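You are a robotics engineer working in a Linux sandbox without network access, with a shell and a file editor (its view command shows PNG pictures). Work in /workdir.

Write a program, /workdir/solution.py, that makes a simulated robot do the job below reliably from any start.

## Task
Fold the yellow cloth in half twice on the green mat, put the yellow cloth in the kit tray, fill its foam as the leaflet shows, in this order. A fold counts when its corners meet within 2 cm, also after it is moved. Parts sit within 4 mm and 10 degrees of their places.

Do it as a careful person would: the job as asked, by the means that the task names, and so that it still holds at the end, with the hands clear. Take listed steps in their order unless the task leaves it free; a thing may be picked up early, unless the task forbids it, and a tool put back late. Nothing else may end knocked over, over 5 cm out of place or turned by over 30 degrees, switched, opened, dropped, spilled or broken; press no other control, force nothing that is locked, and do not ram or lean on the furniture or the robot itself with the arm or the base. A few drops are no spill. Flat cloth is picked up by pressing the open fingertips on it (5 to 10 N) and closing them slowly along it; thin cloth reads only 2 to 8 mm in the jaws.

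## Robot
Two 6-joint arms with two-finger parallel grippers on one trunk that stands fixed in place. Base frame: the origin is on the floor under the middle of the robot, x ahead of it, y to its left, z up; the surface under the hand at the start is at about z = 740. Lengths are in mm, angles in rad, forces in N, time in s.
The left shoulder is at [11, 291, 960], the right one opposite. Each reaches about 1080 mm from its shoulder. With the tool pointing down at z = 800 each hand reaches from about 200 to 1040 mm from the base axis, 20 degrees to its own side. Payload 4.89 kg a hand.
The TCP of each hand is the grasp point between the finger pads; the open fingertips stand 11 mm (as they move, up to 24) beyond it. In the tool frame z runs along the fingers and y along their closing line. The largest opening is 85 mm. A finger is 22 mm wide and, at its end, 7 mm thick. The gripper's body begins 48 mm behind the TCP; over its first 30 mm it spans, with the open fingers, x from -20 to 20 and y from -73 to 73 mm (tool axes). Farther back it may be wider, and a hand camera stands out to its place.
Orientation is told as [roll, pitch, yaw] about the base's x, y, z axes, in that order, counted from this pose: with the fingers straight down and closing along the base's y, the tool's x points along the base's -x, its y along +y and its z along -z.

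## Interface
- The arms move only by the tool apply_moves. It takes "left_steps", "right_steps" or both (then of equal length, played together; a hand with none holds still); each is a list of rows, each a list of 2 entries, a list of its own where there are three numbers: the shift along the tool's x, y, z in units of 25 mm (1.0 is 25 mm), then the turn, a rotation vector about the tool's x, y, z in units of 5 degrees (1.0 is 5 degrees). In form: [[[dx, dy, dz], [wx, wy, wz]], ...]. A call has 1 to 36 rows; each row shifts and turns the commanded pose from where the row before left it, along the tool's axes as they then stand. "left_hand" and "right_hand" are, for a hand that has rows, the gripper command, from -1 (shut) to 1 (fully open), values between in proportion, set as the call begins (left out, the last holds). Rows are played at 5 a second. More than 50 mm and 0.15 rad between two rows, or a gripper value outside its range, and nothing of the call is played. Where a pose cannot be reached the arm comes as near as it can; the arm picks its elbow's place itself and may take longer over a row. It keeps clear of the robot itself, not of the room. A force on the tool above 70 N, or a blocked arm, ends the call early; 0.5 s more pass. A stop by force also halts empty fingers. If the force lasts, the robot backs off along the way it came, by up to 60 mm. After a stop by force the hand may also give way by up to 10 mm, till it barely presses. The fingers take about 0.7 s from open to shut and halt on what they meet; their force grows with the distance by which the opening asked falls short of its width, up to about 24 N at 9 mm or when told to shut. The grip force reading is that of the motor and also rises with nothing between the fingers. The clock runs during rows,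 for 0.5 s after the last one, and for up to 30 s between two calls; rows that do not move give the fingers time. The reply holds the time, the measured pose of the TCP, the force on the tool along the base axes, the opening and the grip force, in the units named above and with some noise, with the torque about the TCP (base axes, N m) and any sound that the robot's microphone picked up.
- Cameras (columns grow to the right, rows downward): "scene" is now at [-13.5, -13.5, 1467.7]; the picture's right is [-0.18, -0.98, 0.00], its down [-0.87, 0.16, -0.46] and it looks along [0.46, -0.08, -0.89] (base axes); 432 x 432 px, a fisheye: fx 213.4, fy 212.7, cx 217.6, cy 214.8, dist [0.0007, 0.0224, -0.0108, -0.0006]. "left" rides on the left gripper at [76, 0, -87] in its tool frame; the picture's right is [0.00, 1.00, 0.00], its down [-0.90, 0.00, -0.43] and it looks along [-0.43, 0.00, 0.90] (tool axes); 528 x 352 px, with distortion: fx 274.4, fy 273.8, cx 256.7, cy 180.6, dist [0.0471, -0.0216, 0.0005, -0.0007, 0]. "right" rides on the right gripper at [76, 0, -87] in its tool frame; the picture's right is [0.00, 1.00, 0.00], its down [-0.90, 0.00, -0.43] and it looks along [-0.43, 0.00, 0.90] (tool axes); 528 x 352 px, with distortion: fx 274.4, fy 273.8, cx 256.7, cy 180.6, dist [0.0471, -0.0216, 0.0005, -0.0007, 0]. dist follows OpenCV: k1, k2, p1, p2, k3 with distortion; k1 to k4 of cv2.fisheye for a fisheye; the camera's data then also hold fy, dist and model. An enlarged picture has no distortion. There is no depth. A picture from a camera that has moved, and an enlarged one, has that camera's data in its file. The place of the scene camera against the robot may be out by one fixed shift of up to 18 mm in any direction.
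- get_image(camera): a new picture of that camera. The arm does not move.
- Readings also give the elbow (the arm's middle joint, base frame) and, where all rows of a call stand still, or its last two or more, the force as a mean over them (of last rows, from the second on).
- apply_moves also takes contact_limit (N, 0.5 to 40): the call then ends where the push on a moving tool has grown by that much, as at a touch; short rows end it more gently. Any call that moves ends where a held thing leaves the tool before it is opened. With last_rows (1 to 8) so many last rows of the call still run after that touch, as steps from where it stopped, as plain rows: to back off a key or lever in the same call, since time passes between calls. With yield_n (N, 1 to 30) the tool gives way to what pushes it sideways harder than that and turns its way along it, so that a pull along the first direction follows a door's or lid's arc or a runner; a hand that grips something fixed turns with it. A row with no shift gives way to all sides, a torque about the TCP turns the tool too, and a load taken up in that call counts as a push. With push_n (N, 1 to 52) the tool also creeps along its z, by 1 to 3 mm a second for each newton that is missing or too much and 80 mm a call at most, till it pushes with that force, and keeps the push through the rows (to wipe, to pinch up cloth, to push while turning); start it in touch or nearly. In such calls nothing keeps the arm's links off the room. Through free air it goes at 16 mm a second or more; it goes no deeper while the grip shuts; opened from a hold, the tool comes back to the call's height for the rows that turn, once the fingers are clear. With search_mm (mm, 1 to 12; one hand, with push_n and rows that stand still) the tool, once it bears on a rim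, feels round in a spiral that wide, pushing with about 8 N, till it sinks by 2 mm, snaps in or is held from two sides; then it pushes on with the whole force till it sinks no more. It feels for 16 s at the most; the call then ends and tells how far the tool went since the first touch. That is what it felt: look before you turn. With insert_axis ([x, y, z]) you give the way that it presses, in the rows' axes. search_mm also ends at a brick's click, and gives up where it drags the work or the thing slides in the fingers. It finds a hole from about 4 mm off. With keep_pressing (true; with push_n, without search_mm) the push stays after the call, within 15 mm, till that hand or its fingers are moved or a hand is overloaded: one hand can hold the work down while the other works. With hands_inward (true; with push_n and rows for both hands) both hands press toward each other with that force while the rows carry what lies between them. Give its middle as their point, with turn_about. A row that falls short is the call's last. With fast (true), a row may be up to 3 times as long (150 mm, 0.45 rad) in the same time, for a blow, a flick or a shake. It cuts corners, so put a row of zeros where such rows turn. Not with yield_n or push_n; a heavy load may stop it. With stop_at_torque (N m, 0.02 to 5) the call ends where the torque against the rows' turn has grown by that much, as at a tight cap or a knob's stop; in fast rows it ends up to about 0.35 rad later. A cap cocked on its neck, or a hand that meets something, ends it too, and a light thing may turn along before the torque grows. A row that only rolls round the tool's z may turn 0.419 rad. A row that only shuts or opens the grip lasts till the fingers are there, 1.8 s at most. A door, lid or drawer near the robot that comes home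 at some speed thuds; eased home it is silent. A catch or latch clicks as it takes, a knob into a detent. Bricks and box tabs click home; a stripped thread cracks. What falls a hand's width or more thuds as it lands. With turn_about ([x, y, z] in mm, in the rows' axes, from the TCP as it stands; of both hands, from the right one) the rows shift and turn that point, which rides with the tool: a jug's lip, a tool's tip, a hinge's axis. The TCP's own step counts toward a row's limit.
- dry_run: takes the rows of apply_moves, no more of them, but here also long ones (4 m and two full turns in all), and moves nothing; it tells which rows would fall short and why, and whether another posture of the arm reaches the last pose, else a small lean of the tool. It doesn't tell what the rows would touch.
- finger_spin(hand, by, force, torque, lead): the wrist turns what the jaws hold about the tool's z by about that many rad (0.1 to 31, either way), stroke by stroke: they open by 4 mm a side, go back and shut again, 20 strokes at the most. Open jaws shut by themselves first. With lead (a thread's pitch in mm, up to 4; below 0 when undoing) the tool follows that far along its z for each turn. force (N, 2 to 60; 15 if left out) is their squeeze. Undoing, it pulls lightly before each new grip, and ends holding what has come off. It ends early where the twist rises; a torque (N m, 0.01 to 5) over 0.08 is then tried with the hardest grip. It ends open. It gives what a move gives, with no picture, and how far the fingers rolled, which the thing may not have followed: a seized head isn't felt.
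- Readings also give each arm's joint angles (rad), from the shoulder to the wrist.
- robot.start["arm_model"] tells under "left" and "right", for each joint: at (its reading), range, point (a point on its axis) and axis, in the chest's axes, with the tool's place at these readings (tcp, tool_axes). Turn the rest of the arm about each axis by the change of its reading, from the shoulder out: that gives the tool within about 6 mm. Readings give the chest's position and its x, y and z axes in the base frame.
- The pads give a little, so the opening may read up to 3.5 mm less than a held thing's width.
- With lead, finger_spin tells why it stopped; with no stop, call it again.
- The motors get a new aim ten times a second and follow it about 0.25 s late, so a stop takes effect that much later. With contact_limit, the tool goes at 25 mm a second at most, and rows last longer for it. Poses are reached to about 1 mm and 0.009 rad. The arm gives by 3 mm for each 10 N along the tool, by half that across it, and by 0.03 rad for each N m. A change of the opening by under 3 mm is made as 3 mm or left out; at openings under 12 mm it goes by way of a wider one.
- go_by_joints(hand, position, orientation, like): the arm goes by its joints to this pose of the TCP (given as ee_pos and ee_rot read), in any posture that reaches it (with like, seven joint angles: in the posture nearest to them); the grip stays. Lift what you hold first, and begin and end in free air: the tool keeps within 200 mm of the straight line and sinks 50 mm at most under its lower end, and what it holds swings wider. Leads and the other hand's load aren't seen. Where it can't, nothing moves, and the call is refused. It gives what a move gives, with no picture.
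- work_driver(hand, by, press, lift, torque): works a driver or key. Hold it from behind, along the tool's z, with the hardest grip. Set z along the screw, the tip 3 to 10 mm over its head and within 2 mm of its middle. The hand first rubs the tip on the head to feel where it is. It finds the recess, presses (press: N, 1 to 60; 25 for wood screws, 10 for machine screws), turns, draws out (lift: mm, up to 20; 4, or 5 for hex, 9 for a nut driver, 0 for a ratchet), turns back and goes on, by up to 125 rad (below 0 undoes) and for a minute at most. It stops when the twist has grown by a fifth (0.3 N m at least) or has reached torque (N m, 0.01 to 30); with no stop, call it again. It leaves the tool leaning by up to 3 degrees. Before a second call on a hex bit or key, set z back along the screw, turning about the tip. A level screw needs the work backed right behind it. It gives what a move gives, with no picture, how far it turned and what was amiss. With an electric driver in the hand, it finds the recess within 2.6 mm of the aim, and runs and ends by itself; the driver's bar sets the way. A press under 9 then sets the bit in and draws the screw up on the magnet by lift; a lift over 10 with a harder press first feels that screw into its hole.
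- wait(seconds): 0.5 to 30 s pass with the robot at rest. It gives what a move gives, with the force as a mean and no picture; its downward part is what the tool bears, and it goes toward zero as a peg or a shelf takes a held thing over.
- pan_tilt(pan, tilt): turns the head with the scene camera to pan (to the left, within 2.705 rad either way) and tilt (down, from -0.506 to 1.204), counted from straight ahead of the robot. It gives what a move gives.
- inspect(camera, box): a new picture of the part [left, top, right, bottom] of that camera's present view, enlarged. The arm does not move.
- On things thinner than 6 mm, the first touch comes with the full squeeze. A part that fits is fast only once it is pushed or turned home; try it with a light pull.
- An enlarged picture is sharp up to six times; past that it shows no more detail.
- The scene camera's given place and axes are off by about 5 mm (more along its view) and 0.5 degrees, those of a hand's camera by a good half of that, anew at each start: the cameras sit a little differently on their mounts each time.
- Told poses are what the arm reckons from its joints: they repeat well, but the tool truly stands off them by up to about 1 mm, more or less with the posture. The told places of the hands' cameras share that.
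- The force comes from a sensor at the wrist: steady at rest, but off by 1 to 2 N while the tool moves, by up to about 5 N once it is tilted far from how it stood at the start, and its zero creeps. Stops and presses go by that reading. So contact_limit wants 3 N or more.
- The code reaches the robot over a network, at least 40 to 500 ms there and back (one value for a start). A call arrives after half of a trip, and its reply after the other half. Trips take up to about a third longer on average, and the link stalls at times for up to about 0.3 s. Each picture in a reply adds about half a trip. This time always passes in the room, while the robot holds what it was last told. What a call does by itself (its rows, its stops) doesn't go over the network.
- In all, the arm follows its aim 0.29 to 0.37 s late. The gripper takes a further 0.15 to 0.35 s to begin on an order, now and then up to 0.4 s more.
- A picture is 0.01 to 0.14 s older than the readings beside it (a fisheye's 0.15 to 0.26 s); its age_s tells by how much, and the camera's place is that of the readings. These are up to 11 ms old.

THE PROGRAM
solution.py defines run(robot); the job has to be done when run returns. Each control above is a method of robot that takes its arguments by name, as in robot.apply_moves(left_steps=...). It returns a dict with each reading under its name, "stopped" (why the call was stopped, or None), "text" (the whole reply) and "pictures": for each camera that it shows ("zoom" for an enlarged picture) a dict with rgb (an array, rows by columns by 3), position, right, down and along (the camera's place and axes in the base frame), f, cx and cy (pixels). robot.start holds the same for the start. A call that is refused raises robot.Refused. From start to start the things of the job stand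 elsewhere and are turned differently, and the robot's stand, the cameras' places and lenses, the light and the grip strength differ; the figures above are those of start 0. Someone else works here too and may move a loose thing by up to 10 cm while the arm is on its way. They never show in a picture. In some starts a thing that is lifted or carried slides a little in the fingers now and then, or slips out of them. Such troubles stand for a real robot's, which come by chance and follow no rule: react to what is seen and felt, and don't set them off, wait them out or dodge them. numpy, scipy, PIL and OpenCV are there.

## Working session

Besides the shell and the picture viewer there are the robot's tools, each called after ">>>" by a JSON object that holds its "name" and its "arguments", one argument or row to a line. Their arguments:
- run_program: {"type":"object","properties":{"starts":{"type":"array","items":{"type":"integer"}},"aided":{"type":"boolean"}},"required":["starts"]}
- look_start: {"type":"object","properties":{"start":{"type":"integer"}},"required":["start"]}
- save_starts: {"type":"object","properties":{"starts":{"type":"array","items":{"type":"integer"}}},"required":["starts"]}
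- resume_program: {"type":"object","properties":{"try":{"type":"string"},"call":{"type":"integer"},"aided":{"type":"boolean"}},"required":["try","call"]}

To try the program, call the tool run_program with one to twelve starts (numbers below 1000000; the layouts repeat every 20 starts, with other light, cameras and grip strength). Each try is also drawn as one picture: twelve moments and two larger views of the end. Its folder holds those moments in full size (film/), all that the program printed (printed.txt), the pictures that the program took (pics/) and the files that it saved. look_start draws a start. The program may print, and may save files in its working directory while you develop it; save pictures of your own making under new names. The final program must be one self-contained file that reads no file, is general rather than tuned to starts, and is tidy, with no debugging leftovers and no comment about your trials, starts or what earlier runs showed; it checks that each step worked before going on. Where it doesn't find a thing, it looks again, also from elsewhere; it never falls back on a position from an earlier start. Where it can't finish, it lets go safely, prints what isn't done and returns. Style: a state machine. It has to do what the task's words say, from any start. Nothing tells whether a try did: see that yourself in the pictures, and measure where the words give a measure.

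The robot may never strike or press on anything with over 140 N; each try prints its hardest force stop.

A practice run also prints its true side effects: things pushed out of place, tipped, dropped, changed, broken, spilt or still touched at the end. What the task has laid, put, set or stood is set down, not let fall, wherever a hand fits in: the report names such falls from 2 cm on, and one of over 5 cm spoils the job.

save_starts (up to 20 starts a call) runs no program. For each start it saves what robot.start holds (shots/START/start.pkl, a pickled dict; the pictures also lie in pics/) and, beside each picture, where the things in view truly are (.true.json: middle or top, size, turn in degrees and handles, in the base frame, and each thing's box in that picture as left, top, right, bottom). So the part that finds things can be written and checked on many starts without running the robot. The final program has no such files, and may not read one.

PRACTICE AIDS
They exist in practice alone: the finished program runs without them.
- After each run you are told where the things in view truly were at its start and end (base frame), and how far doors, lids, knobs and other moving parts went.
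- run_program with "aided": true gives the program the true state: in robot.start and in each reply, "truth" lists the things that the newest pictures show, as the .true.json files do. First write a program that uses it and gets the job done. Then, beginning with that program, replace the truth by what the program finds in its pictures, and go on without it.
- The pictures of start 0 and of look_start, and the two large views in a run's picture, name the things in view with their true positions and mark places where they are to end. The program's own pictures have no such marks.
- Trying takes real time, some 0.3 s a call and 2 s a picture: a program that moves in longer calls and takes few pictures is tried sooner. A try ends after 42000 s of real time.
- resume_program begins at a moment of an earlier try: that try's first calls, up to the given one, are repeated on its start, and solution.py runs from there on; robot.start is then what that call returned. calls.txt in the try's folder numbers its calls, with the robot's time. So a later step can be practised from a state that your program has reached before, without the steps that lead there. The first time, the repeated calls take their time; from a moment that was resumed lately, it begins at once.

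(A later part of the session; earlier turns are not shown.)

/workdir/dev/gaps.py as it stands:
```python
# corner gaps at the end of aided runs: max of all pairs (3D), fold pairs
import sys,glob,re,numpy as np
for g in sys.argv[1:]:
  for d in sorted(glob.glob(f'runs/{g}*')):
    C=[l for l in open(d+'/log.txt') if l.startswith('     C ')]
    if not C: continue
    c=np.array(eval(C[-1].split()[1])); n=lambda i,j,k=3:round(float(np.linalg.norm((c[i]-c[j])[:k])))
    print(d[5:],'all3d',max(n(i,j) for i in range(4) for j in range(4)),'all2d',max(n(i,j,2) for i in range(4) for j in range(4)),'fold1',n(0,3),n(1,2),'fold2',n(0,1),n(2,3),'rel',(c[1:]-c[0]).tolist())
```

>>> {"name": "run_program", "arguments": {
  "starts": [20,21,23,24,26,27,28,31,34,37,38,39],
  "aided": true
}}

```text
start 20: the program ran to its end; ended at 441 s after 222 calls; force stops 0; side effects: none; picture: runs/176_start20/film.png
truly, at the start (base frame, mm): yellow cloth middle [771.0, 245.0, 759.0], its own corners [[745.0, 285.0, 748.0], [690.0, 237.0, 745.0], [881.0, 188.0, 745.0], [884.0, 318.0, 745.0]], 31% lying open; green mat top [775.0, 180.0, 744.0], turned 90.0 degrees; kit tray top [680.0, -190.0, 744.0], turned -90.0 degrees; blue spray bottle middle [791.0, -335.0, 789.0], turned -42.0 degrees; red primer bottle middle [868.0, -366.0, 774.0], turned -27.0 degrees; green wax tube middle [481.0, -212.0, 780.0], turned 6.0 degrees; pocket squeegee middle [609.0, -345.0, 789.0], turned -90.0 degrees; felt block middle [708.0, -438.0, 770.0], turned 129.0 degrees; kit tray middle [730.0, -190.0, 755.0], turned -90.0 degrees
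truly, at the end (base frame, mm): yellow cloth middle [674.0, -193.0, 748.0], its own corners [[745.0, -129.0, 745.0], [746.0, -128.0, 749.0], [744.0, -122.0, 747.0], [743.0, -123.0, 745.0]], 27% lying open; green mat top [775.0, 180.0, 744.0], turned 90.0 degrees; kit tray top [680.0, -190.0, 744.0], turned -90.0 degrees; blue spray bottle middle [791.0, -335.0, 789.0], turned -42.0 degrees; red primer bottle middle [868.0, -366.0, 774.0], turned -27.0 degrees; green wax tube middle [481.0, -212.0, 780.0], turned 6.0 degrees; pocket squeegee middle [609.0, -345.0, 789.0], turned -90.0 degrees; felt block middle [708.0, -438.0, 770.0], turned 129.0 degrees; kit tray middle [730.0, -190.0, 755.0], turned -90.0 degrees; wax tin middle [530.0, 735.0, 748.0], turned -100.0 degrees; red pack middle [435.0, 745.0, 748.0], turned -87.0 degrees; brush middle [630.0, 745.0, 749.0], turned -96.0 degrees
The kit is packed.

start 21: the program ran to its end; ended at 513 s after 230 calls; force stops 0; side effects: none; picture: runs/176_start21/film.png
truly, at the start (base frame, mm): yellow cloth middle [739.0, 270.0, 762.0], its own corners [[701.0, 306.0, 745.0], [654.0, 249.0, 745.0], [836.0, 223.0, 745.0], [853.0, 340.0, 745.0]], 34% lying open; green mat top [725.0, 180.0, 744.0], turned 90.0 degrees; kit tray top [630.0, -190.0, 744.0], turned -90.0 degrees; blue spray bottle middle [658.0, -406.0, 789.0], turned -98.0 degrees; red primer bottle middle [781.0, -449.0, 774.0], turned 80.0 degrees; green wax tube middle [827.0, -351.0, 780.0], turned 20.0 degrees; pocket squeegee middle [559.0, -345.0, 789.0], turned -90.0 degrees; felt block middle [478.0, -296.0, 770.0], turned 130.0 degrees; kit tray middle [680.0, -190.0, 755.0], turned -90.0 degrees
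truly, at the end (base frame, mm): yellow cloth middle [626.0, -193.0, 748.0], its own corners [[694.0, -129.0, 745.0], [692.0, -122.0, 749.0], [694.0, -120.0, 745.0], [693.0, -122.0, 745.0]], 25% lying open; green mat top [725.0, 180.0, 744.0], turned 90.0 degrees; kit tray top [630.0, -190.0, 744.0], turned -90.0 degrees; blue spray bottle middle [658.0, -406.0, 789.0], turned -98.0 degrees; red primer bottle middle [781.0, -449.0, 774.0], turned 80.0 degrees; green wax tube middle [827.0, -351.0, 780.0], turned 20.0 degrees; pocket squeegee middle [559.0, -345.0, 789.0], turned -90.0 degrees; felt block middle [478.0, -296.0, 770.0], turned 130.0 degrees; kit tray middle [680.0, -190.0, 755.0], turned -90.0 degrees; wax tin middle [480.0, 735.0, 748.0], turned -100.0 degrees; brush middle [580.0, 745.0, 749.0], turned -96.0 degrees
The kit is packed.

start 23: the program ran to its end; ended at 593 s after 296 calls; force stops 0; side effects: none; picture: runs/176_start23/film.png
truly, at the start (base frame, mm): yellow cloth middle [759.0, 264.0, 759.0], its own corners [[720.0, 332.0, 761.0], [681.0, 265.0, 745.0], [849.0, 172.0, 746.0], [891.0, 317.0, 745.0]], 32% lying open; green mat top [725.0, 180.0, 744.0], turned 90.0 degrees; kit tray top [630.0, -190.0, 744.0], turned -90.0 degrees; blue spray bottle middle [647.0, -430.0, 789.0], turned -131.0 degrees; red primer bottle middle [664.0, -379.0, 774.0], turned -6.0 degrees; green wax tube middle [808.0, -373.0, 780.0], turned 58.0 degrees; pocket squeegee middle [559.0, -345.0, 789.0], turned -90.0 degrees; felt block middle [470.0, -422.0, 770.0], turned -134.0 degrees; kit tray middle [680.0, -190.0, 755.0], turned -90.0 degrees
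truly, at the end (base frame, mm): yellow cloth middle [624.0, -191.0, 748.0], its own corners [[695.0, -126.0, 745.0], [696.0, -127.0, 747.0], [693.0, -118.0, 746.0], [691.0, -123.0, 745.0]], 26% lying open; green mat top [725.0, 180.0, 744.0], turned 90.0 degrees; kit tray top [630.0, -190.0, 744.0], turned -90.0 degrees; blue spray bottle middle [647.0, -430.0, 789.0], turned -131.0 degrees; red primer bottle middle [664.0, -379.0, 774.0], turned -6.0 degrees; green wax tube middle [808.0, -373.0, 780.0], turned 58.0 degrees; pocket squeegee middle [559.0, -345.0, 789.0], turned -90.0 degrees; felt block middle [470.0, -422.0, 770.0], turned -134.0 degrees; kit tray middle [680.0, -190.0, 755.0], turned -90.0 degrees; wax tin middle [480.0, 735.0, 748.0], turned -100.0 degrees; brush middle [580.0, 745.0, 749.0], turned -96.0 degrees
The kit is packed.

start 24: the program ran to its end; ended at 659 s after 323 calls; force stops 0; side effects: none; picture: runs/176_start24/film.png
truly, at the start (base frame, mm): yellow cloth middle [736.0, 213.0, 761.0], its own corners [[699.0, 258.0, 745.0], [664.0, 195.0, 745.0], [850.0, 216.0, 745.0], [798.0, 338.0, 745.0]], 30% lying open; green mat top [675.0, 180.0, 744.0], turned 90.0 degrees; kit tray top [580.0, -190.0, 744.0], turned -90.0 degrees; blue spray bottle middle [733.0, -427.0, 789.0], turned -82.0 degrees; red primer bottle middle [759.0, -358.0, 774.0], turned 19.0 degrees; green wax tube middle [562.0, -344.0, 780.0], turned -133.0 degrees; pocket squeegee middle [509.0, -345.0, 789.0], turned -90.0 degrees; felt block middle [659.0, -347.0, 770.0], turned -109.0 degrees; kit tray middle [630.0, -190.0, 755.0], turned -90.0 degrees
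truly, at the end (base frame, mm): yellow cloth middle [576.0, -191.0, 749.0], its own corners [[645.0, -124.0, 745.0], [649.0, -124.0, 747.0], [643.0, -115.0, 747.0], [645.0, -124.0, 747.0]], 26% lying open; green mat top [675.0, 180.0, 744.0], turned 90.0 degrees; kit tray top [580.0, -190.0, 744.0], turned -90.0 degrees; blue spray bottle middle [733.0, -427.0, 789.0], turned -82.0 degrees; red primer bottle middle [759.0, -358.0, 774.0], turned 19.0 degrees; green wax tube middle [562.0, -344.0, 780.0], turned -133.0 degrees; pocket squeegee middle [509.0, -345.0, 789.0], turned -90.0 degrees; felt block middle [659.0, -347.0, 770.0], turned -109.0 degrees; kit tray middle [630.0, -190.0, 755.0], turned -90.0 degrees; cleaning kit leaflet middle [911.0, -305.0, 873.0], turned -86.0 degrees; brush middle [530.0, 745.0, 749.0], turned -96.0 degrees; wax tin middle [430.0, 735.0, 748.0], turned -100.0 degrees
The kit is packed.

start 26: the program ran to its end; ended at 502 s after 271 calls; force stops 0; side effects: none; picture: runs/176_start26/film.png
truly, at the start (base frame, mm): yellow cloth middle [854.0, 152.0, 758.0], its own corners [[821.0, 198.0, 749.0], [773.0, 145.0, 745.0], [957.0, 91.0, 745.0], [954.0, 240.0, 747.0]], 35% lying open; green mat top [775.0, 80.0, 744.0], turned 90.0 degrees; kit tray top [680.0, -290.0, 744.0], turned -90.0 degrees; blue spray bottle middle [806.0, -470.0, 789.0], turned -100.0 degrees; red primer bottle middle [874.0, -468.0, 774.0], turned 58.0 degrees; green wax tube middle [722.0, -473.0, 780.0], turned -132.0 degrees; pocket squeegee middle [609.0, -445.0, 789.0], turned -90.0 degrees; felt block middle [862.0, -530.0, 770.0], turned -168.0 degrees; kit tray middle [730.0, -290.0, 755.0], turned -90.0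 degrees; cleaning kit leaflet middle [1014.0, -390.0, 873.0], turned -90.0 degrees
truly, at the end (base frame, mm): yellow cloth middle [669.0, -294.0, 748.0], its own corners [[745.0, -239.0, 745.0], [740.0, -235.0, 749.0], [746.0, -231.0, 746.0], [742.0, -232.0, 745.0]], 26% lying open; green mat top [775.0, 80.0, 744.0], turned 90.0 degrees; kit tray top [680.0, -290.0, 744.0], turned -90.0 degrees; blue spray bottle middle [806.0, -470.0, 789.0], turned -100.0 degrees; red primer bottle middle [874.0, -468.0, 774.0], turned 58.0 degrees; green wax tube middle [722.0, -473.0, 780.0], turned -132.0 degrees; pocket squeegee middle [609.0, -445.0, 789.0], turned -90.0 degrees; wax tin middle [530.0, 635.0, 748.0], turned -100.0 degrees; kit tray middle [730.0, -290.0, 755.0], turned -90.0 degrees; red pack middle [435.0, 645.0, 748.0], turned -87.0 degrees; brush middle [630.0, 645.0, 749.0], turned -96.0 degrees; mailer right inner wall middle [490.0, 746.0, 741.0], turned to 0.0 degrees (shut 90.0, open 0.0)
truly, parts that move: mailer right inner wall turns from 90 (shut) to 0 (open) degrees: 0 at the start, 0 to 0 on the way, 0 at the end
The kit is packed.

start 27: the program ran to its end; ended at 532 s after 277 calls; force stops 0; side effects: none; picture: runs/176_start27/film.png
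truly, at the start (base frame, mm): yellow cloth middle [765.0, 146.0, 757.0], its own corners [[730.0, 194.0, 753.0], [685.0, 139.0, 745.0], [878.0, 97.0, 745.0], [870.0, 256.0, 746.0]], 40% lying open; green mat top [775.0, 130.0, 744.0], turned 90.0 degrees; kit tray top [680.0, -240.0, 744.0], turned -90.0 degrees; blue spray bottle middle [670.0, -499.0, 789.0], turned -94.0 degrees; red primer bottle middle [824.0, -427.0, 774.0], turned 78.0 degrees; green wax tube middle [504.0, -442.0, 780.0], turned 160.0 degrees; pocket squeegee middle [609.0, -395.0, 789.0], turned -90.0 degrees; felt block middle [756.0, -433.0, 770.0], turned 24.0 degrees; kit tray middle [730.0, -240.0, 755.0], turned -90.0 degrees
truly, at the end (base frame, mm): yellow cloth middle [677.0, -246.0, 749.0], its own corners [[743.0, -175.0, 750.0], [746.0, -186.0, 750.0], [742.0, -173.0, 752.0], [744.0, -174.0, 752.0]], 27% lying open; green mat top [775.0, 130.0, 744.0], turned 90.0 degrees; kit tray top [680.0, -240.0, 744.0], turned -90.0 degrees; blue spray bottle middle [670.0, -499.0, 789.0], turned -94.0 degrees; red primer bottle middle [824.0, -427.0, 774.0], turned 78.0 degrees; green wax tube middle [504.0, -442.0, 780.0], turned 160.0 degrees; pocket squeegee middle [609.0, -395.0, 789.0], turned -90.0 degrees; felt block middle [756.0, -433.0, 770.0], turned 24.0 degrees; kit tray middle [730.0, -240.0, 755.0], turned -90.0 degrees; wax tin middle [530.0, 685.0, 748.0], turned -100.0 degrees; red pack middle [435.0, 695.0, 748.0], turned -87.0 degrees; brush middle [630.0, 695.0, 749.0], turned -96.0 degrees
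shake_out: stopped in row 12 (right hand): the held thing left the tool; the commanded pose is now the measured one
The kit is packed.

start 28: the program ran to its end; ended at 387 s after 204 calls; force stops 0; side effects: none; picture: runs/176_start28/film.png
truly, at the start (base frame, mm): yellow cloth middle [698.0, 249.0, 759.0], its own corners [[672.0, 286.0, 745.0], [611.0, 240.0, 745.0], [788.0, 169.0, 745.0], [808.0, 329.0, 745.0]], 37% lying open; green mat top [725.0, 130.0, 744.0], turned 90.0 degrees; kit tray top [630.0, -240.0, 744.0], turned -90.0 degrees; blue spray bottle middle [698.0, -439.0, 789.0], turned -10.0 degrees; red primer bottle middle [774.0, -457.0, 774.0], turned -23.0 degrees; green wax tube middle [704.0, -530.0, 780.0], turned -162.0 degrees; pocket squeegee middle [559.0, -395.0, 789.0], turned -90.0 degrees; felt block middle [633.0, -402.0, 770.0], turned 83.0 degrees; kit tray middle [680.0, -240.0, 755.0], turned -90.0 degrees
truly, at the end (base frame, mm): yellow cloth middle [620.0, -248.0, 748.0], its own corners [[696.0, -193.0, 745.0], [697.0, -186.0, 750.0], [694.0, -182.0, 748.0], [696.0, -187.0, 745.0]], 26% lying open; green mat top [725.0, 130.0, 744.0], turned 90.0 degrees; kit tray top [630.0, -240.0, 744.0], turned -90.0 degrees; blue spray bottle middle [698.0, -439.0, 789.0], turned -10.0 degrees; red primer bottle middle [774.0, -457.0, 774.0], turned -23.0 degrees; green wax tube middle [704.0, -530.0, 780.0], turned -162.0 degrees; pocket squeegee middle [559.0, -395.0, 789.0], turned -90.0 degrees; felt block middle [633.0, -402.0, 770.0], turned 83.0 degrees; kit tray middle [680.0, -240.0, 755.0], turned -90.0 degrees; wax tin middle [480.0, 685.0, 748.0], turned -100.0 degrees; brush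 middle [580.0, 695.0, 749.0], turned -96.0 degrees; red pack middle [385.0, 695.0, 748.0], turned -87.0 degrees
The kit is packed.

start 31: the program ran to its end; ended at 465 s after 222 calls; force stops 0; side effects: none; picture: runs/176_start31/film.png
truly, at the start (base frame, mm): yellow cloth middle [712.0, 268.0, 760.0], its own corners [[697.0, 321.0, 745.0], [642.0, 253.0, 745.0], [825.0, 234.0, 745.0], [802.0, 373.0, 745.0]], 31% lying open; green mat top [725.0, 180.0, 744.0], turned 90.0 degrees; kit tray top [630.0, -190.0, 744.0], turned -90.0 degrees; blue spray bottle middle [753.0, -392.0, 789.0], turned 173.0 degrees; red primer bottle middle [735.0, -325.0, 774.0], turned 180.0 degrees; green wax tube middle [492.0, -222.0, 780.0], turned -61.0 degrees; pocket squeegee middle [559.0, -345.0, 789.0], turned -90.0 degrees; felt block middle [501.0, -461.0, 770.0], turned -5.0 degrees; kit tray middle [680.0, -190.0, 755.0], turned -90.0 degrees
truly, at the end (base frame, mm): yellow cloth middle [627.0, -193.0, 748.0], its own corners [[697.0, -129.0, 745.0], [694.0, -128.0, 749.0], [698.0, -122.0, 746.0], [695.0, -125.0, 745.0]], 25% lying open; green mat top [725.0, 180.0, 744.0], turned 90.0 degrees; kit tray top [630.0, -190.0, 744.0], turned -90.0 degrees; blue spray bottle middle [753.0, -392.0, 789.0], turned 173.0 degrees; red primer bottle middle [735.0, -325.0, 774.0], turned 180.0 degrees; green wax tube middle [492.0, -222.0, 780.0], turned -61.0 degrees; pocket squeegee middle [559.0, -345.0, 789.0], turned -90.0 degrees; felt block middle [501.0, -461.0, 770.0], turned -5.0 degrees; kit tray middle [680.0, -190.0, 755.0], turned -90.0 degrees; wax tin middle [480.0, 735.0, 748.0], turned -100.0 degrees; brush middle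 [580.0, 745.0, 749.0], turned -96.0 degrees
The kit is packed.

start 34: the program ran to its end; ended at 398 s after 209 calls; force stops 0; side effects: none; picture: runs/176_start34/film.png
truly, at the start (base frame, mm): yellow cloth middle [714.0, 109.0, 760.0], its own corners [[697.0, 148.0, 745.0], [634.0, 105.0, 745.0], [799.0, 46.0, 745.0], [840.0, 180.0, 751.0]], 30% lying open; green mat top [675.0, 80.0, 744.0], turned 90.0 degrees; kit tray top [580.0, -290.0, 744.0], turned -90.0 degrees; blue spray bottle middle [605.0, -432.0, 789.0], turned -65.0 degrees; red primer bottle middle [592.0, -530.0, 774.0], turned -5.0 degrees; green wax tube middle [385.0, -352.0, 780.0], turned -111.0 degrees; pocket squeegee middle [509.0, -445.0, 789.0], turned -90.0 degrees; felt block middle [701.0, -470.0, 770.0], turned -167.0 degrees; kit tray middle [630.0, -290.0, 755.0], turned -90.0 degrees
truly, at the end (base frame, mm): yellow cloth middle [575.0, -291.0, 748.0], its own corners [[647.0, -228.0, 745.0], [646.0, -227.0, 747.0], [642.0, -219.0, 746.0], [643.0, -223.0, 745.0]], 26% lying open; green mat top [675.0, 80.0, 744.0], turned 90.0 degrees; kit tray top [580.0, -290.0, 744.0], turned -90.0 degrees; blue spray bottle middle [605.0, -432.0, 789.0], turned -65.0 degrees; red primer bottle middle [592.0, -530.0, 774.0], turned -5.0 degrees; green wax tube middle [385.0, -352.0, 780.0], turned -111.0 degrees; pocket squeegee middle [509.0, -445.0, 789.0], turned -90.0 degrees; felt block middle [701.0, -470.0, 770.0], turned -167.0 degrees; kit tray middle [630.0, -290.0, 755.0], turned -90.0 degrees; brush middle [530.0, 645.0, 749.0], turned -96.0 degrees; wax tin middle [430.0, 635.0, 748.0], turned -100.0 degrees; red pack middle [335.0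, 645.0, 748.0], turned -87.0 degrees; cleaning kit leaflet middle [908.0, -405.0, 873.0], turned -90.0 degrees
The kit is packed.

start 37: the program ran to its end; ended at 409 s after 206 calls; force stops 0; side effects: none; picture: runs/176_start37/film.png
truly, at the start (base frame, mm): yellow cloth middle [732.0, 137.0, 756.0], its own corners [[721.0, 175.0, 745.0], [654.0, 143.0, 745.0], [838.0, 77.0, 745.0], [859.0, 221.0, 745.0]], 36% lying open; green mat top [675.0, 130.0, 744.0], turned 90.0 degrees; kit tray top [580.0, -240.0, 744.0], turned -90.0 degrees; blue spray bottle middle [757.0, -463.0, 789.0], turned 79.0 degrees; red primer bottle middle [721.0, -408.0, 774.0], turned -75.0 degrees; green wax tube middle [643.0, -397.0, 780.0], turned 21.0 degrees; pocket squeegee middle [509.0, -395.0, 789.0], turned -90.0 degrees; felt block middle [614.0, -513.0, 770.0], turned -19.0 degrees; kit tray middle [630.0, -240.0, 755.0], turned -90.0 degrees
truly, at the end (base frame, mm): yellow cloth middle [577.0, -242.0, 748.0], its own corners [[648.0, -176.0, 745.0], [647.0, -175.0, 748.0], [643.0, -167.0, 747.0], [643.0, -171.0, 746.0]], 25% lying open; green mat top [675.0, 130.0, 744.0], turned 90.0 degrees; kit tray top [580.0, -240.0, 744.0], turned -90.0 degrees; blue spray bottle middle [757.0, -463.0, 789.0], turned 79.0 degrees; red primer bottle middle [721.0, -408.0, 774.0], turned -75.0 degrees; green wax tube middle [643.0, -397.0, 780.0], turned 21.0 degrees; pocket squeegee middle [509.0, -395.0, 789.0], turned -90.0 degrees; felt block middle [614.0, -513.0, 770.0], turned -19.0 degrees; kit tray middle [630.0, -240.0, 755.0], turned -90.0 degrees; brush middle [530.0, 695.0, 749.0], turned -96.0 degrees; wax tin middle [430.0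, 685.0, 748.0], turned -100.0 degrees; red pack middle [335.0, 695.0, 748.0], turned -87.0 degrees; cleaning kit leaflet middle [926.0, -372.0, 873.0], turned -90.0 degrees
The kit is packed.

start 38: the program ran to its end; ended at 446 s after 226 calls; force stops 0; side effects: none; picture: runs/176_start38/film.png
truly, at the start (base frame, mm): yellow cloth middle [769.0, 206.0, 760.0], its own corners [[748.0, 249.0, 751.0], [694.0, 212.0, 745.0], [862.0, 117.0, 746.0], [885.0, 272.0, 745.0]], 29% lying open; green mat top [725.0, 130.0, 744.0], turned 90.0 degrees; kit tray top [630.0, -240.0, 744.0], turned -90.0 degrees; blue spray bottle middle [773.0, -467.0, 789.0], turned -32.0 degrees; red primer bottle middle [655.0, -404.0, 774.0], turned -2.0 degrees; green wax tube middle [609.0, -531.0, 780.0], turned -107.0 degrees; pocket squeegee middle [559.0, -395.0, 789.0], turned -90.0 degrees; felt block middle [771.0, -387.0, 770.0], turned 23.0 degrees; kit tray middle [680.0, -240.0, 755.0], turned -90.0 degrees; cleaning kit leaflet middle [974.0, -383.0, 873.0], turned -89.0 degrees
truly, at the end (base frame, mm): yellow cloth middle [627.0, -243.0, 748.0], its own corners [[697.0, -178.0, 745.0], [698.0, -176.0, 747.0], [697.0, -174.0, 746.0], [694.0, -172.0, 745.0]], 25% lying open; green mat top [725.0, 130.0, 744.0], turned 90.0 degrees; kit tray top [630.0, -240.0, 744.0], turned -90.0 degrees; blue spray bottle middle [773.0, -467.0, 789.0], turned -32.0 degrees; red primer bottle middle [655.0, -404.0, 774.0], turned -2.0 degrees; green wax tube middle [609.0, -531.0, 780.0], turned -107.0 degrees; pocket squeegee middle [559.0, -395.0, 789.0], turned -90.0 degrees; felt block middle [771.0, -387.0, 770.0], turned 23.0 degrees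; kit tray middle [680.0, -240.0, 755.0], turned -90.0 degrees; wax tin middle [480.0, 685.0, 748.0], turned -100.0 degrees; brush middle [580.0, 695.0, 749.0], turned -96.0 degrees; red pack middle [385.0, 695.0, 748.0], turned -87.0 degrees
The kit is packed.

start 39: the program ran to its end; ended at 537 s after 282 calls; force stops 0; side effects: none; picture: runs/176_start39/film.png
truly, at the start (base frame, mm): yellow cloth middle [769.0, 277.0, 758.0], its own corners [[729.0, 314.0, 745.0], [698.0, 250.0, 745.0], [883.0, 256.0, 746.0], [849.0, 394.0, 745.0]], 32% lying open; green mat top [725.0, 180.0, 744.0], turned 90.0 degrees; kit tray top [630.0, -190.0, 744.0], turned -90.0 degrees; blue spray bottle middle [684.0, -444.0, 789.0], turned -6.0 degrees; red primer bottle middle [615.0, -348.0, 774.0], turned 95.0 degrees; green wax tube middle [792.0, -429.0, 780.0], turned -177.0 degrees; pocket squeegee middle [559.0, -345.0, 789.0], turned -90.0 degrees; felt block middle [740.0, -362.0, 770.0], turned -123.0 degrees; kit tray middle [680.0, -190.0, 755.0], turned -90.0 degrees
truly, at the end (base frame, mm): yellow cloth middle [629.0, -190.0, 748.0], its own corners [[693.0, -127.0, 745.0], [707.0, -130.0, 747.0], [699.0, -119.0, 747.0], [694.0, -120.0, 746.0]], 27% lying open; green mat top [725.0, 180.0, 744.0], turned 90.0 degrees; kit tray top [630.0, -190.0, 744.0], turned -90.0 degrees; blue spray bottle middle [684.0, -444.0, 789.0], turned -6.0 degrees; red primer bottle middle [615.0, -348.0, 774.0], turned 95.0 degrees; green wax tube middle [792.0, -429.0, 780.0], turned -177.0 degrees; pocket squeegee middle [559.0, -345.0, 789.0], turned -90.0 degrees; felt block middle [740.0, -362.0, 770.0], turned -123.0 degrees;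 kit tray middle [680.0, -190.0, 755.0], turned -90.0 degrees; wax tin middle [480.0, 735.0, 748.0], turned -100.0 degrees; brush middle [580.0, 745.0, 749.0], turned -96.0 degrees
The kit is packed.
```

```bash
cd /workdir && ls && cat dev/build.sh && wc -l src/* && python3 dev/gaps.py 176 | tail -30
```

```text
MUJOCO_LOG.TXT
data
dev
keep
pics
runs
shots
sim
solution.py
src
start0
view
#!/bin/bash
# build.sh dev -> with logging; build.sh final -> stripped
cd /workdir
if [ "$1" = final ]; then cat src/*.py | grep -vE '^\s*(DEV|SAVE|SHOT)\(' > solution.py; else cat src/*.py ${2:+dev/x.py dev/$2.py} dev/wrap.py > solution.py; fi
python3 -c "import solution" && echo built $1 $2 $(wc -l < solution.py)
  127 src/10_geometry.py
  221 src/20_motion.py
  199 src/30_eyes.py
  472 src/40_cloth.py
  168 src/45_shapes.py
  323 src/50_kit.py
  114 src/60_job.py
 1624 total
176_start20 all3d 7 all2d 7 fold1 6 7 fold2 4 2 rel [[1, 1, 4], [-1, 7, 2], [-2, 6, 0]]
176_start21 all3d 9 all2d 9 fold1 7 5 fold2 8 2 rel [[-2, 7, 4], [0, 9, 0], [-1, 7, 0]]
176_start23 all3d 10 all2d 9 fold1 5 10 fold2 2 5 rel [[1, -1, 2], [-2, 8, 1], [-4, 3, 0]]
176_start24 all3d 11 all2d 11 fold1 2 11 fold2 4 9 rel [[4, 0, 2], [-2, 9, 2], [0, 0, 2]]
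176_start26 all3d 8 all2d 8 fold1 8 8 fold2 8 4 rel [[-5, 4, 4], [1, 8, 1], [-3, 7, 0]]
176_start27 all3d 14 all2d 14 fold1 2 14 fold2 11 2 rel [[3, -11, 0], [-1, 2, 2], [1, 1, 2]]
176_start28 all3d 12 all2d 11 fold1 6 5 fold2 9 6 rel [[1, 7, 5], [-2, 11, 3], [0, 6, 0]]
176_start31 all3d 8 all2d 7 fold1 4 8 fold2 5 4 rel [[-3, 1, 4], [1, 7, 1], [-2, 4, 0]]
176_start34 all3d 10 all2d 10 fold1 6 9 fold2 2 4 rel [[-1, 1, 2], [-5, 9, 1], [-4, 5, 0]]
176_start37 all3d 10 all2d 10 fold1 7 9 fold2 3 4 rel [[-1, 1, 3], [-5, 9, 2], [-5, 5, 1]]
176_start38 all3d 7 all2d 7 fold1 7 2 fold2 3 4 rel [[1, 2, 2], [0, 4, 1], [-3, 6, 0]]
176_start39 all3d 16 all2d 16 fold1 7 14 fold2 14 5 rel [[14, -3, 2], [6, 8, 2], [1, 7, 1]]
```

```bash
cd /workdir && cat src/60_job*
```

```text
# ----------------------------------------------------------- state machine

State = namedtuple("State", "next on_failure visits result")

# Each state is a method of Job. It fails by raising, and may name another next state.
STATES = {
    "survey": State("inspect", "survey", 3, "finding the mat and the tray"),
    "release": State("inspect", "release", 12, None),
    "inspect": State("shake_out", "release", 30, None),
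    "shake_out": State("smooth", "release", 22, None),
    "smooth": State("inspect", "release", 22, "opening the cloth"),
    "fold_once": State("fold_twice", "release", 6, "the first fold"),
    "fold_twice": State("stow", "release", 6, "the second fold"),
    "stow": State("fill", "release", 4, "putting the cloth in the tray"),
    "fill": State("check", "fill", 16, "filling the foam"),
    "check": State(None, "check", 4, "the last check"),
}


class Job:
    def __init__(self, robot):
        self.arms = Arms(robot)
        self.eyes = Eyes(robot, self.arms)
        self.kit = Kit(self.arms, self.eyes)
        self.cloth = None

    @property
    def in_tray(self):
        return self.kit.bay, 106

    def survey(self):
        mat = self.eyes.find_mat(self.eyes.survey(mat_green, 40000))
        self.eyes.calibrate("left", mat.point(-90, -50))
        self.eyes.calibrate("right", mat.point(-100, -150))
        self.cloth = Cloth(self.arms, self.eyes, self.eyes.find_mat(mat.origin))
        DEV("mat", self.cloth.mat.origin, self.cloth.mat.yaw)
        self.kit.find_tray(mat)

    def release(self):
        self.cloth.set_down()

    def inspect(self):
        self.cloth.fetch()
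        if self.cloth.lies_open():
            return "fold_once"

    def shake_out(self):
        self.cloth.shake_out()

    def smooth(self):
        self.cloth.smooth()

    def fold_once(self):
        self.cloth.fold_once()

    def fold_twice(self):
        self.cloth.fold_twice()
        self.cloth.square_up()
        self.cloth.leave()
        self.cloth.even_out(self.cloth.on_mat)

    def stow(self):
        self.kit.measure_tray()
        self.cloth.stow(self.kit.bay)
        self.kit.measure_tray()
        self.cloth.even_out(self.in_tray)

    def fill(self):
        for part in PARTS:
            if part not in self.kit.seated:
                self.kit.put_in(part)

    def check(self):
        view = self.kit.measure_tray()
        self.kit.seated = [part for part in PARTS if self.kit.shows_seated(view, part)]
        if len(self.kit.seated) < len(PARTS):
            return "fill"
        self.cloth.place = self.kit.bay.origin
        if self.cloth.corner_gap(self.in_tray) > self.cloth.MET:
            self.cloth.even_out(self.in_tray)

    def withdraw(self):
        """Put down what the hands hold and take them clear."""
        if self.cloth:
            self.cloth.set_down()
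        self.arms.travel(self.arms.PARK, FULL_OPEN)

    def report(self, state):
        names = list(STATES)
        for name in names[names.index(state):]:
            if STATES[name].result:
                print("Not done:", STATES[name].result)
        for part in PARTS:
            if part not in self.kit.seated:
                print("Not in the foam:", part.name)


def run(robot):
    job, state, visits = Job(robot), "survey", Counter()
    while state and visits[state] < STATES[state].visits:
        visits[state] += 1
        DEV("STATE", state, TRUE())
        try:
            state = getattr(job, state)() or STATES[state].next
        except (StepFailed, robot.Refused) as trouble:
            print(f"{state}: {trouble}")
            DEV("FAIL", state, trouble)
            state = STATES[state].on_failure
    with suppress(StepFailed, robot.Refused):
        job.withdraw()
    if state:
        job.report(state)
    else:
        print("The kit is packed.")
```

```bash
cd /workdir && ls keep && mkdir -p keep/src176 && cp src/* keep/src176/ && bash dev/build.sh final && (python3 -m pyflakes solution.py || true) && cat solution.py | sed -n 1,345p
```

```text
kit_156.py
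src153
src158
built final 1591
"""Fold the yellow cloth twice, lay it in the kit tray and fill the tray's foam.

Lengths are in mm and angles in degrees. A pose is (tip, axes): the point between
the shut fingertips and the tool's axes, both in the base frame.
"""
from collections import Counter, namedtuple
from contextlib import suppress
from itertools import product

import cv2
import numpy as np
from scipy.optimize import least_squares
from scipy.spatial.transform import Rotation

HANDS = ("left", "right")
SIDE = {"left": 1.0, "right": -1.0}
UP = np.array([0.0, 0.0, 1.0])
TOOL_DOWN = np.diag([-1.0, 1.0, -1.0])
FULL_OPEN = 85.0
TIP = 24.0              # shut fingertips beyond the TCP
ROW_TIME = 0.2
MAX_ROWS = 36
STILL = [[0, 0, 0], [0, 0, 0]]
STIFFNESS = 3.3         # of the arm along the tool, N/mm

TABLE = 740.0
MAT = TABLE + 4
FOAM = TABLE + 30
CLOTH = 300.0           # side of the open cloth
HOVER = TABLE + 120     # fingertips stand over everything on the table from here up
CLEAR = TABLE + 170     # and travel at this height


class StepFailed(Exception):
    """A step did not work out."""


class HoldLost(StepFailed):
    """What the fingers held has left them."""


# ---------------------------------------------------------------- geometry

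def vec(*values):
    return np.array(values, float)


def at(point, z):
    return vec(point[0], point[1], z)


def norm(v):
    return float(np.linalg.norm(v))


def unit(v):
    return np.asarray(v, float) / max(norm(v), 1e-9)


def heading(degrees):
    return vec(np.cos(np.radians(degrees)), np.sin(np.radians(degrees)))


def bearing(v):
    return float(np.degrees(np.arctan2(v[1], v[0])))


def left_of(v):
    return vec(-v[1], v[0])


def wrap(angle, period=360.0):
    return (angle + period / 2) % period - period / 2


def tool(yaw=0.0, pitch=0.0):
    """Tool axes; with no yaw the hand camera is on the robot's side of the fingers."""
    return Rotation.from_euler("yz", [pitch, yaw], degrees=True).as_matrix() @ TOOL_DOWN


def leaned(axes, toward, degrees):
    """Tool axes with the wrist leaned over in a level direction."""
    return Rotation.from_rotvec(at(left_of(unit(toward)), 0) * np.radians(degrees)).as_matrix() @ axes


def room(balls, others):
    """The least room between two sets of balls, each in rows of x, y, z, radius."""
    return (np.linalg.norm(balls[:, None, :3] - others[:, :3], axis=2) - balls[:, None, 3] - others[:, 3]).min()


class Frame:
    """A place on the table with a direction ahead."""

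    def __init__(self, origin, yaw):
        self.origin, self.yaw = np.asarray(origin, float), yaw
        self.ahead, self.left = heading(yaw), heading(yaw + 90)

    def point(self, ahead, left):
        return self.origin + ahead * self.ahead + left * self.left

    def moved(self, ahead, left=0.0, turn=0.0):
        return Frame(self.point(ahead, left), self.yaw + turn)

    def local(self, points):
        return (points - self.origin) @ np.stack([self.ahead, self.left], 1)


def area(outline):
    return cv2.contourArea(outline.astype(np.float32))


def centroid(outline):
    moments = cv2.moments(outline.astype(np.float32))
    return vec(moments["m10"], moments["m01"]) / moments["m00"]


def extreme(outline, direction):
    return outline[np.argmax(outline @ direction)]


def box(outline, yaw=0.0):
    """The smallest rectangle round an outline: its frame, turned nearest to yaw, and its size."""
    centre, _, angle = cv2.minAreaRect(outline.astype(np.float32))
    frame = Frame(centre, yaw + wrap(angle - yaw, 90))
    return frame, np.ptp(frame.local(outline), axis=0)


# ------------------------------------------------------------------ motion

def drawn_back(opening):
    """How far the fingertips stand behind their shut place."""
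    return 13 * (max(opening - 12, 0) / (FULL_OPEN - 12)) ** 2.15


class Body:
    """Where the arms' links are for a pose of the tool."""

    def __init__(self, start):
        model = start["arm_model"]
        self.base = {hand: vec(*model[hand]["point"][0]) + start["chest position"] for hand in HANDS}
        point, axis, tcp = (np.array(model["left"][key]) for key in ("point", "axis", "tcp"))
        self.upper_arm = norm(np.cross(point[3] - point[1], axis[1]))
        self.forearm = norm(point[4] - point[3])
        self.offset = abs((tcp - point[0]) @ axis[1])
        self.wrist = abs((point[6] - point[5]) @ axis[5])
        self.hand = abs((tcp - point[5]) @ axis[6]) + TIP
        self.wall = -np.inf     # y of the wall on the right, once it has been seen

    def swing(self, hand, tip, axes):
        """The direction in which the arm points."""
        out = (tip - self.hand * axes[:, 2] - self.base[hand])[:2]
        return bearing(out) + SIDE[hand] * np.degrees(np.arcsin(min(1.0, self.offset / norm(out))))

    def joints(self, hand, tip, axes):
        """The three wrist joints from the hand inward, and the elbow."""
        across = at(heading(self.swing(hand, tip, axes) + 90), 0)
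        top = tip - self.hand * axes[:, 2]
        middle = top - self.wrist * unit(np.cross(axes[:, 2], across))
        inner = middle + SIDE[hand] * self.offset * across
        span = inner - self.base[hand]
        along = (self.upper_arm ** 2 - self.forearm ** 2 + span @ span) / (2 * norm(span))
        rise = np.sqrt(max(self.upper_arm ** 2 - along ** 2, 0.0))
        return top, middle, inner, self.base[hand] + along * unit(span) + rise * np.cross(unit(span), across)

    def numbers(self, hand, tip, axes):
        """A pose as x, y, z, the yaw within the wrist's range, and the lean toward x and y."""
        lean = unit(-axes[:2, 2]) * np.degrees(np.arccos(min(1.0, -axes[2, 2])))
        yaw = bearing(-leaned(axes, lean, -norm(lean))[:2, 0])
        swing = self.swing(hand, tip, axes)
        return vec(*tip, swing + wrap(yaw - swing), *lean)

    @staticmethod
    def pose(numbers):
        return numbers[:3], leaned(tool(numbers[3]), numbers[4:], norm(numbers[4:]))

    def slack(self, hand, tip, axes):
        """How much farther the arm could stretch."""
        return self.upper_arm + self.forearm - 3 - norm(self.joints(hand, tip, axes)[2] - self.base[hand])

    def reaches(self, hand, tip, axes, margin=10.0):
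        twist = self.numbers(hand, tip, axes)[3] - self.swing(hand, tip, axes)
        before_trunk = self.joints(hand, tip, axes)[1][0] - 115
        return min(self.slack(hand, tip, axes), 175 - abs(twist), before_trunk) > margin

    def raised(self, hand, tip, axes, height):
        """A pose lifted to a height at least, and drawn in where that is too far for the arm."""
        tip = at(tip, max(tip[2], height))
        return tip + min(self.slack(hand, tip, axes) - 8, 0) * at(heading(self.swing(hand, tip, axes)), 0), axes

    def balls(self, hand, tip, axes):
        """Rows of x, y, z, radius that cover the arm from the elbow to the fingers."""
        top, middle, inner, elbow = self.joints(hand, tip, axes)
        links = [(tip - 190 * axes[:, 2], top - 20 * axes[:, 2]), (top, middle + 20 * unit(middle - top)),
                 (middle + 20 * unit(middle - inner), inner + 20 * unit(inner - middle)), (inner, elbow)]
        balls = [[*p, 56.0] for a, b in links for p in np.linspace(a, b, int(norm(b - a) / 25) + 2)]
        for x, y, z, radius in ((0, 0, 134, 42), (70, 0, 119, 35), (0, -48, 89, 25), (0, 48, 89, 25), (0, 0, 45, 17)):
            balls.append([*(tip + axes @ vec(x, y, -z)), radius])
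        return np.array(balls)

    def gap(self, poses):
        """The least room that the arms have to each other and to the wall."""
        left, right = (self.balls(hand, *poses[hand]) for hand in HANDS)
        return min(room(left, right), (right[:, 1] - right[:, 3]).min() - self.wall)


class Arms:
    """Moves given in the base frame, played as the robot's rows. A path is a list of {hand: pose}."""

    LEAST_GAP = 8.0
    EMPTY = 0.8         # shut jaws read less than this with nothing in them
    PARK = {hand: (vec(520, 340 * SIDE[hand] + 50, CLEAR + 60), tool(-40 * SIDE[hand])) for hand in HANDS}

    def __init__(self, robot):
        self.robot = robot
        self.reading = robot.start
        self.body = Body(robot.start)

    def axes(self, hand):
        return Rotation.from_euler("xyz", self.reading[hand + "_ee_rot"]).as_matrix() @ TOOL_DOWN

    def tip(self, hand):
        return self.reading[hand + "_ee_pos"] + TIP * self.axes(hand)[:, 2]

    def poses(self):
        return {hand: (self.tip(hand), self.axes(hand)) for hand in HANDS}

    def width(self, hand):
        return self.reading[hand + "_width"]

    def squeeze(self, hand):
        return self.reading[hand + "_grasp_force"]

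    def force(self, hand):
        return vec(*self.reading[hand + "_contact_force"])

    def trace(self, path, speed=220.0, turn_rate=35.0, start=None):
        """Both hands' poses row by row, from where they are along a path, eased in and out."""
        stops = [start or self.poses()]
        for poses in path:
            stops.append({**stops[-1], **poses})
        numbers = np.array([[self.body.numbers(hand, *stop[hand]) for hand in HANDS] for stop in stops])
        legs = np.diff(numbers, axis=0)
        times = np.maximum(np.linalg.norm(legs[..., :3], axis=2) / speed,
                           np.linalg.norm(legs[..., 3:], axis=2) / turn_rate).max(1) + 1e-4
        count = 1
        while True:
            pace = np.minimum(1.0, 0.4 * np.minimum(np.arange(count) + 1, count - np.arange(count)))
            if pace.sum() * ROW_TIME >= times.sum():
                break
            count += 1
        marks = np.interp(np.cumsum(pace) / pace.sum() * times.sum(), [0, *np.cumsum(times)], range(len(stops)))
        trace = [stops[0]]
        for mark in marks:
            leg = min(int(mark), len(legs) - 1)
            trace.append(dict(zip(HANDS, map(self.body.pose, numbers[leg] + (mark - leg) * legs[leg]))))
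        return trace

    def is_free(self, trace):
        gaps = [self.body.gap(poses) for poses in trace]
        return min(gaps) > min(self.LEAST_GAP, gaps[0] - 3)

    def play(self, rows, opening=None, **options):
        """Play rows. A stop is told if the call asked for one, and fails the step otherwise."""
        grips = {} if opening is None else {hand + "_hand": 2 * opening / FULL_OPEN - 1 for hand in rows}
        for first in range(0, max(map(len, rows.values())), MAX_ROWS):
            steps = {hand + "_steps": rows[hand][first:first + MAX_ROWS] for hand in rows}
            self.reading = self.robot.apply_moves(**steps, **grips, **options)
            if "out of reach" in self.reading["text"]:
                raise StepFailed("a pose is out of reach")
            if self.reading["stopped"]:
                if "left the tool" in self.reading["stopped"]:
                    raise HoldLost(self.reading["stopped"])
                if not options:
                    raise StepFailed(self.reading["stopped"])
                break
        return self.reading["stopped"]

    @staticmethod
    def row(before, after):
        (tip, axes), (new_tip, new_axes) = before, after
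        shift = axes.T @ (new_tip - tip - TIP * (new_axes - axes)[:, 2])
        turn = Rotation.from_matrix(axes.T @ new_axes).as_rotvec(degrees=True)
        return [(shift / 25).tolist(), (turn / 5).tolist()]

    def follow(self, path, speed=220.0, opening=None, **options):
        """Move along a path; a stop for a lost hold ends the move only where jaws have come to be empty."""
        trace = self.trace(path, speed)
        if not self.is_free(trace):
            raise StepFailed("the arms have no room")
        hands = [hand for hand in HANDS if any(hand in poses for poses in path)]
        holding = [hand for hand in hands if self.width(hand) > self.EMPTY]
        while len(trace) > 1:
            rows = {hand: [self.row(before[hand], after[hand]) for before, after in zip(trace, trace[1:])] for hand in hands}
            try:
                return self.play(rows, opening, **options)
            except HoldLost:
                if opening is None and any(self.width(hand) < self.EMPTY for hand in holding):
                    raise
            reached = np.argmin([sum(norm(poses[hand][0] - self.tip(hand)) for hand in hands) for poses in trace])
            trace = [self.poses(), *trace[reached + 1:]]

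    def shift(self, hands, offset, **options):
        return self.follow([{hand: (self.tip(hand) + offset, self.axes(hand)) for hand in hands}], **options)

    def rest(self, hands, rows, opening=None):
        with suppress(HoldLost):
            self.play({hand: [STILL] * rows for hand in hands}, opening)

    def nudge(self, offsets, opening=None, shares=(1, 0, 0)):
        """Shift each hand a little, row by row, and wait for steady readings."""
        rows = {hand: [[(share * self.axes(hand).T @ offset / 25).tolist(), [0, 0, 0]] for share in shares]
                for hand, offset in offsets.items()}
        with suppress(HoldLost):
            self.play(rows, opening)

    def bear(self, wanted, opening, next_opening):
        """Close fingertips a little and even out their press to the forces wanted; tells how far off it is then."""
        def excess(hand):
            return self.force(hand)[2] - wanted[hand]

        growth = drawn_back(opening) - drawn_back(next_opening)
        self.nudge({hand: (growth + excess(hand) / STIFFNESS) * UP for hand in wanted}, next_opening)
        return max(abs(excess(hand)) for hand in wanted)

    def can_stand(self, hand, tip, axes):
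        """Whether a hand can come down to a pose while the other one is parked."""
        return (self.body.reaches(hand, at(tip, max(tip[2], CLEAR)), axes)
                and self.body.gap({**self.PARK, hand: (tip, axes)}) > self.LEAST_GAP + 4)

    def can_follow(self, path, start=None, margin=0.0):
        trace = self.trace(path, start=start)
        return self.is_free(trace) and all(self.body.reaches(hand, *poses[hand], margin) for poses in trace for hand in path[-1])

    def travel(self, goals, opening=None, height=CLEAR):
        """Up, across and down to the goals, by a wider way where the arms would meet."""
        def raised(poses, aside=0.0):
            return {hand: self.body.raised(hand, poses[hand][0] + aside * vec(-1, SIDE[hand], 0), poses[hand][1], height)
                    for hand in goals}

        now = self.poses()
        one_first = ([{hand: pose}] for hand, pose in raised(goals).items())
        for way in ([], [raised(now, 60), raised(goals, 60)], *one_first, [self.PARK]):
            path = [raised(now), *way, raised(goals), goals]
            if self.can_follow(path):
                break
python3.13: No module named pyflakes
```

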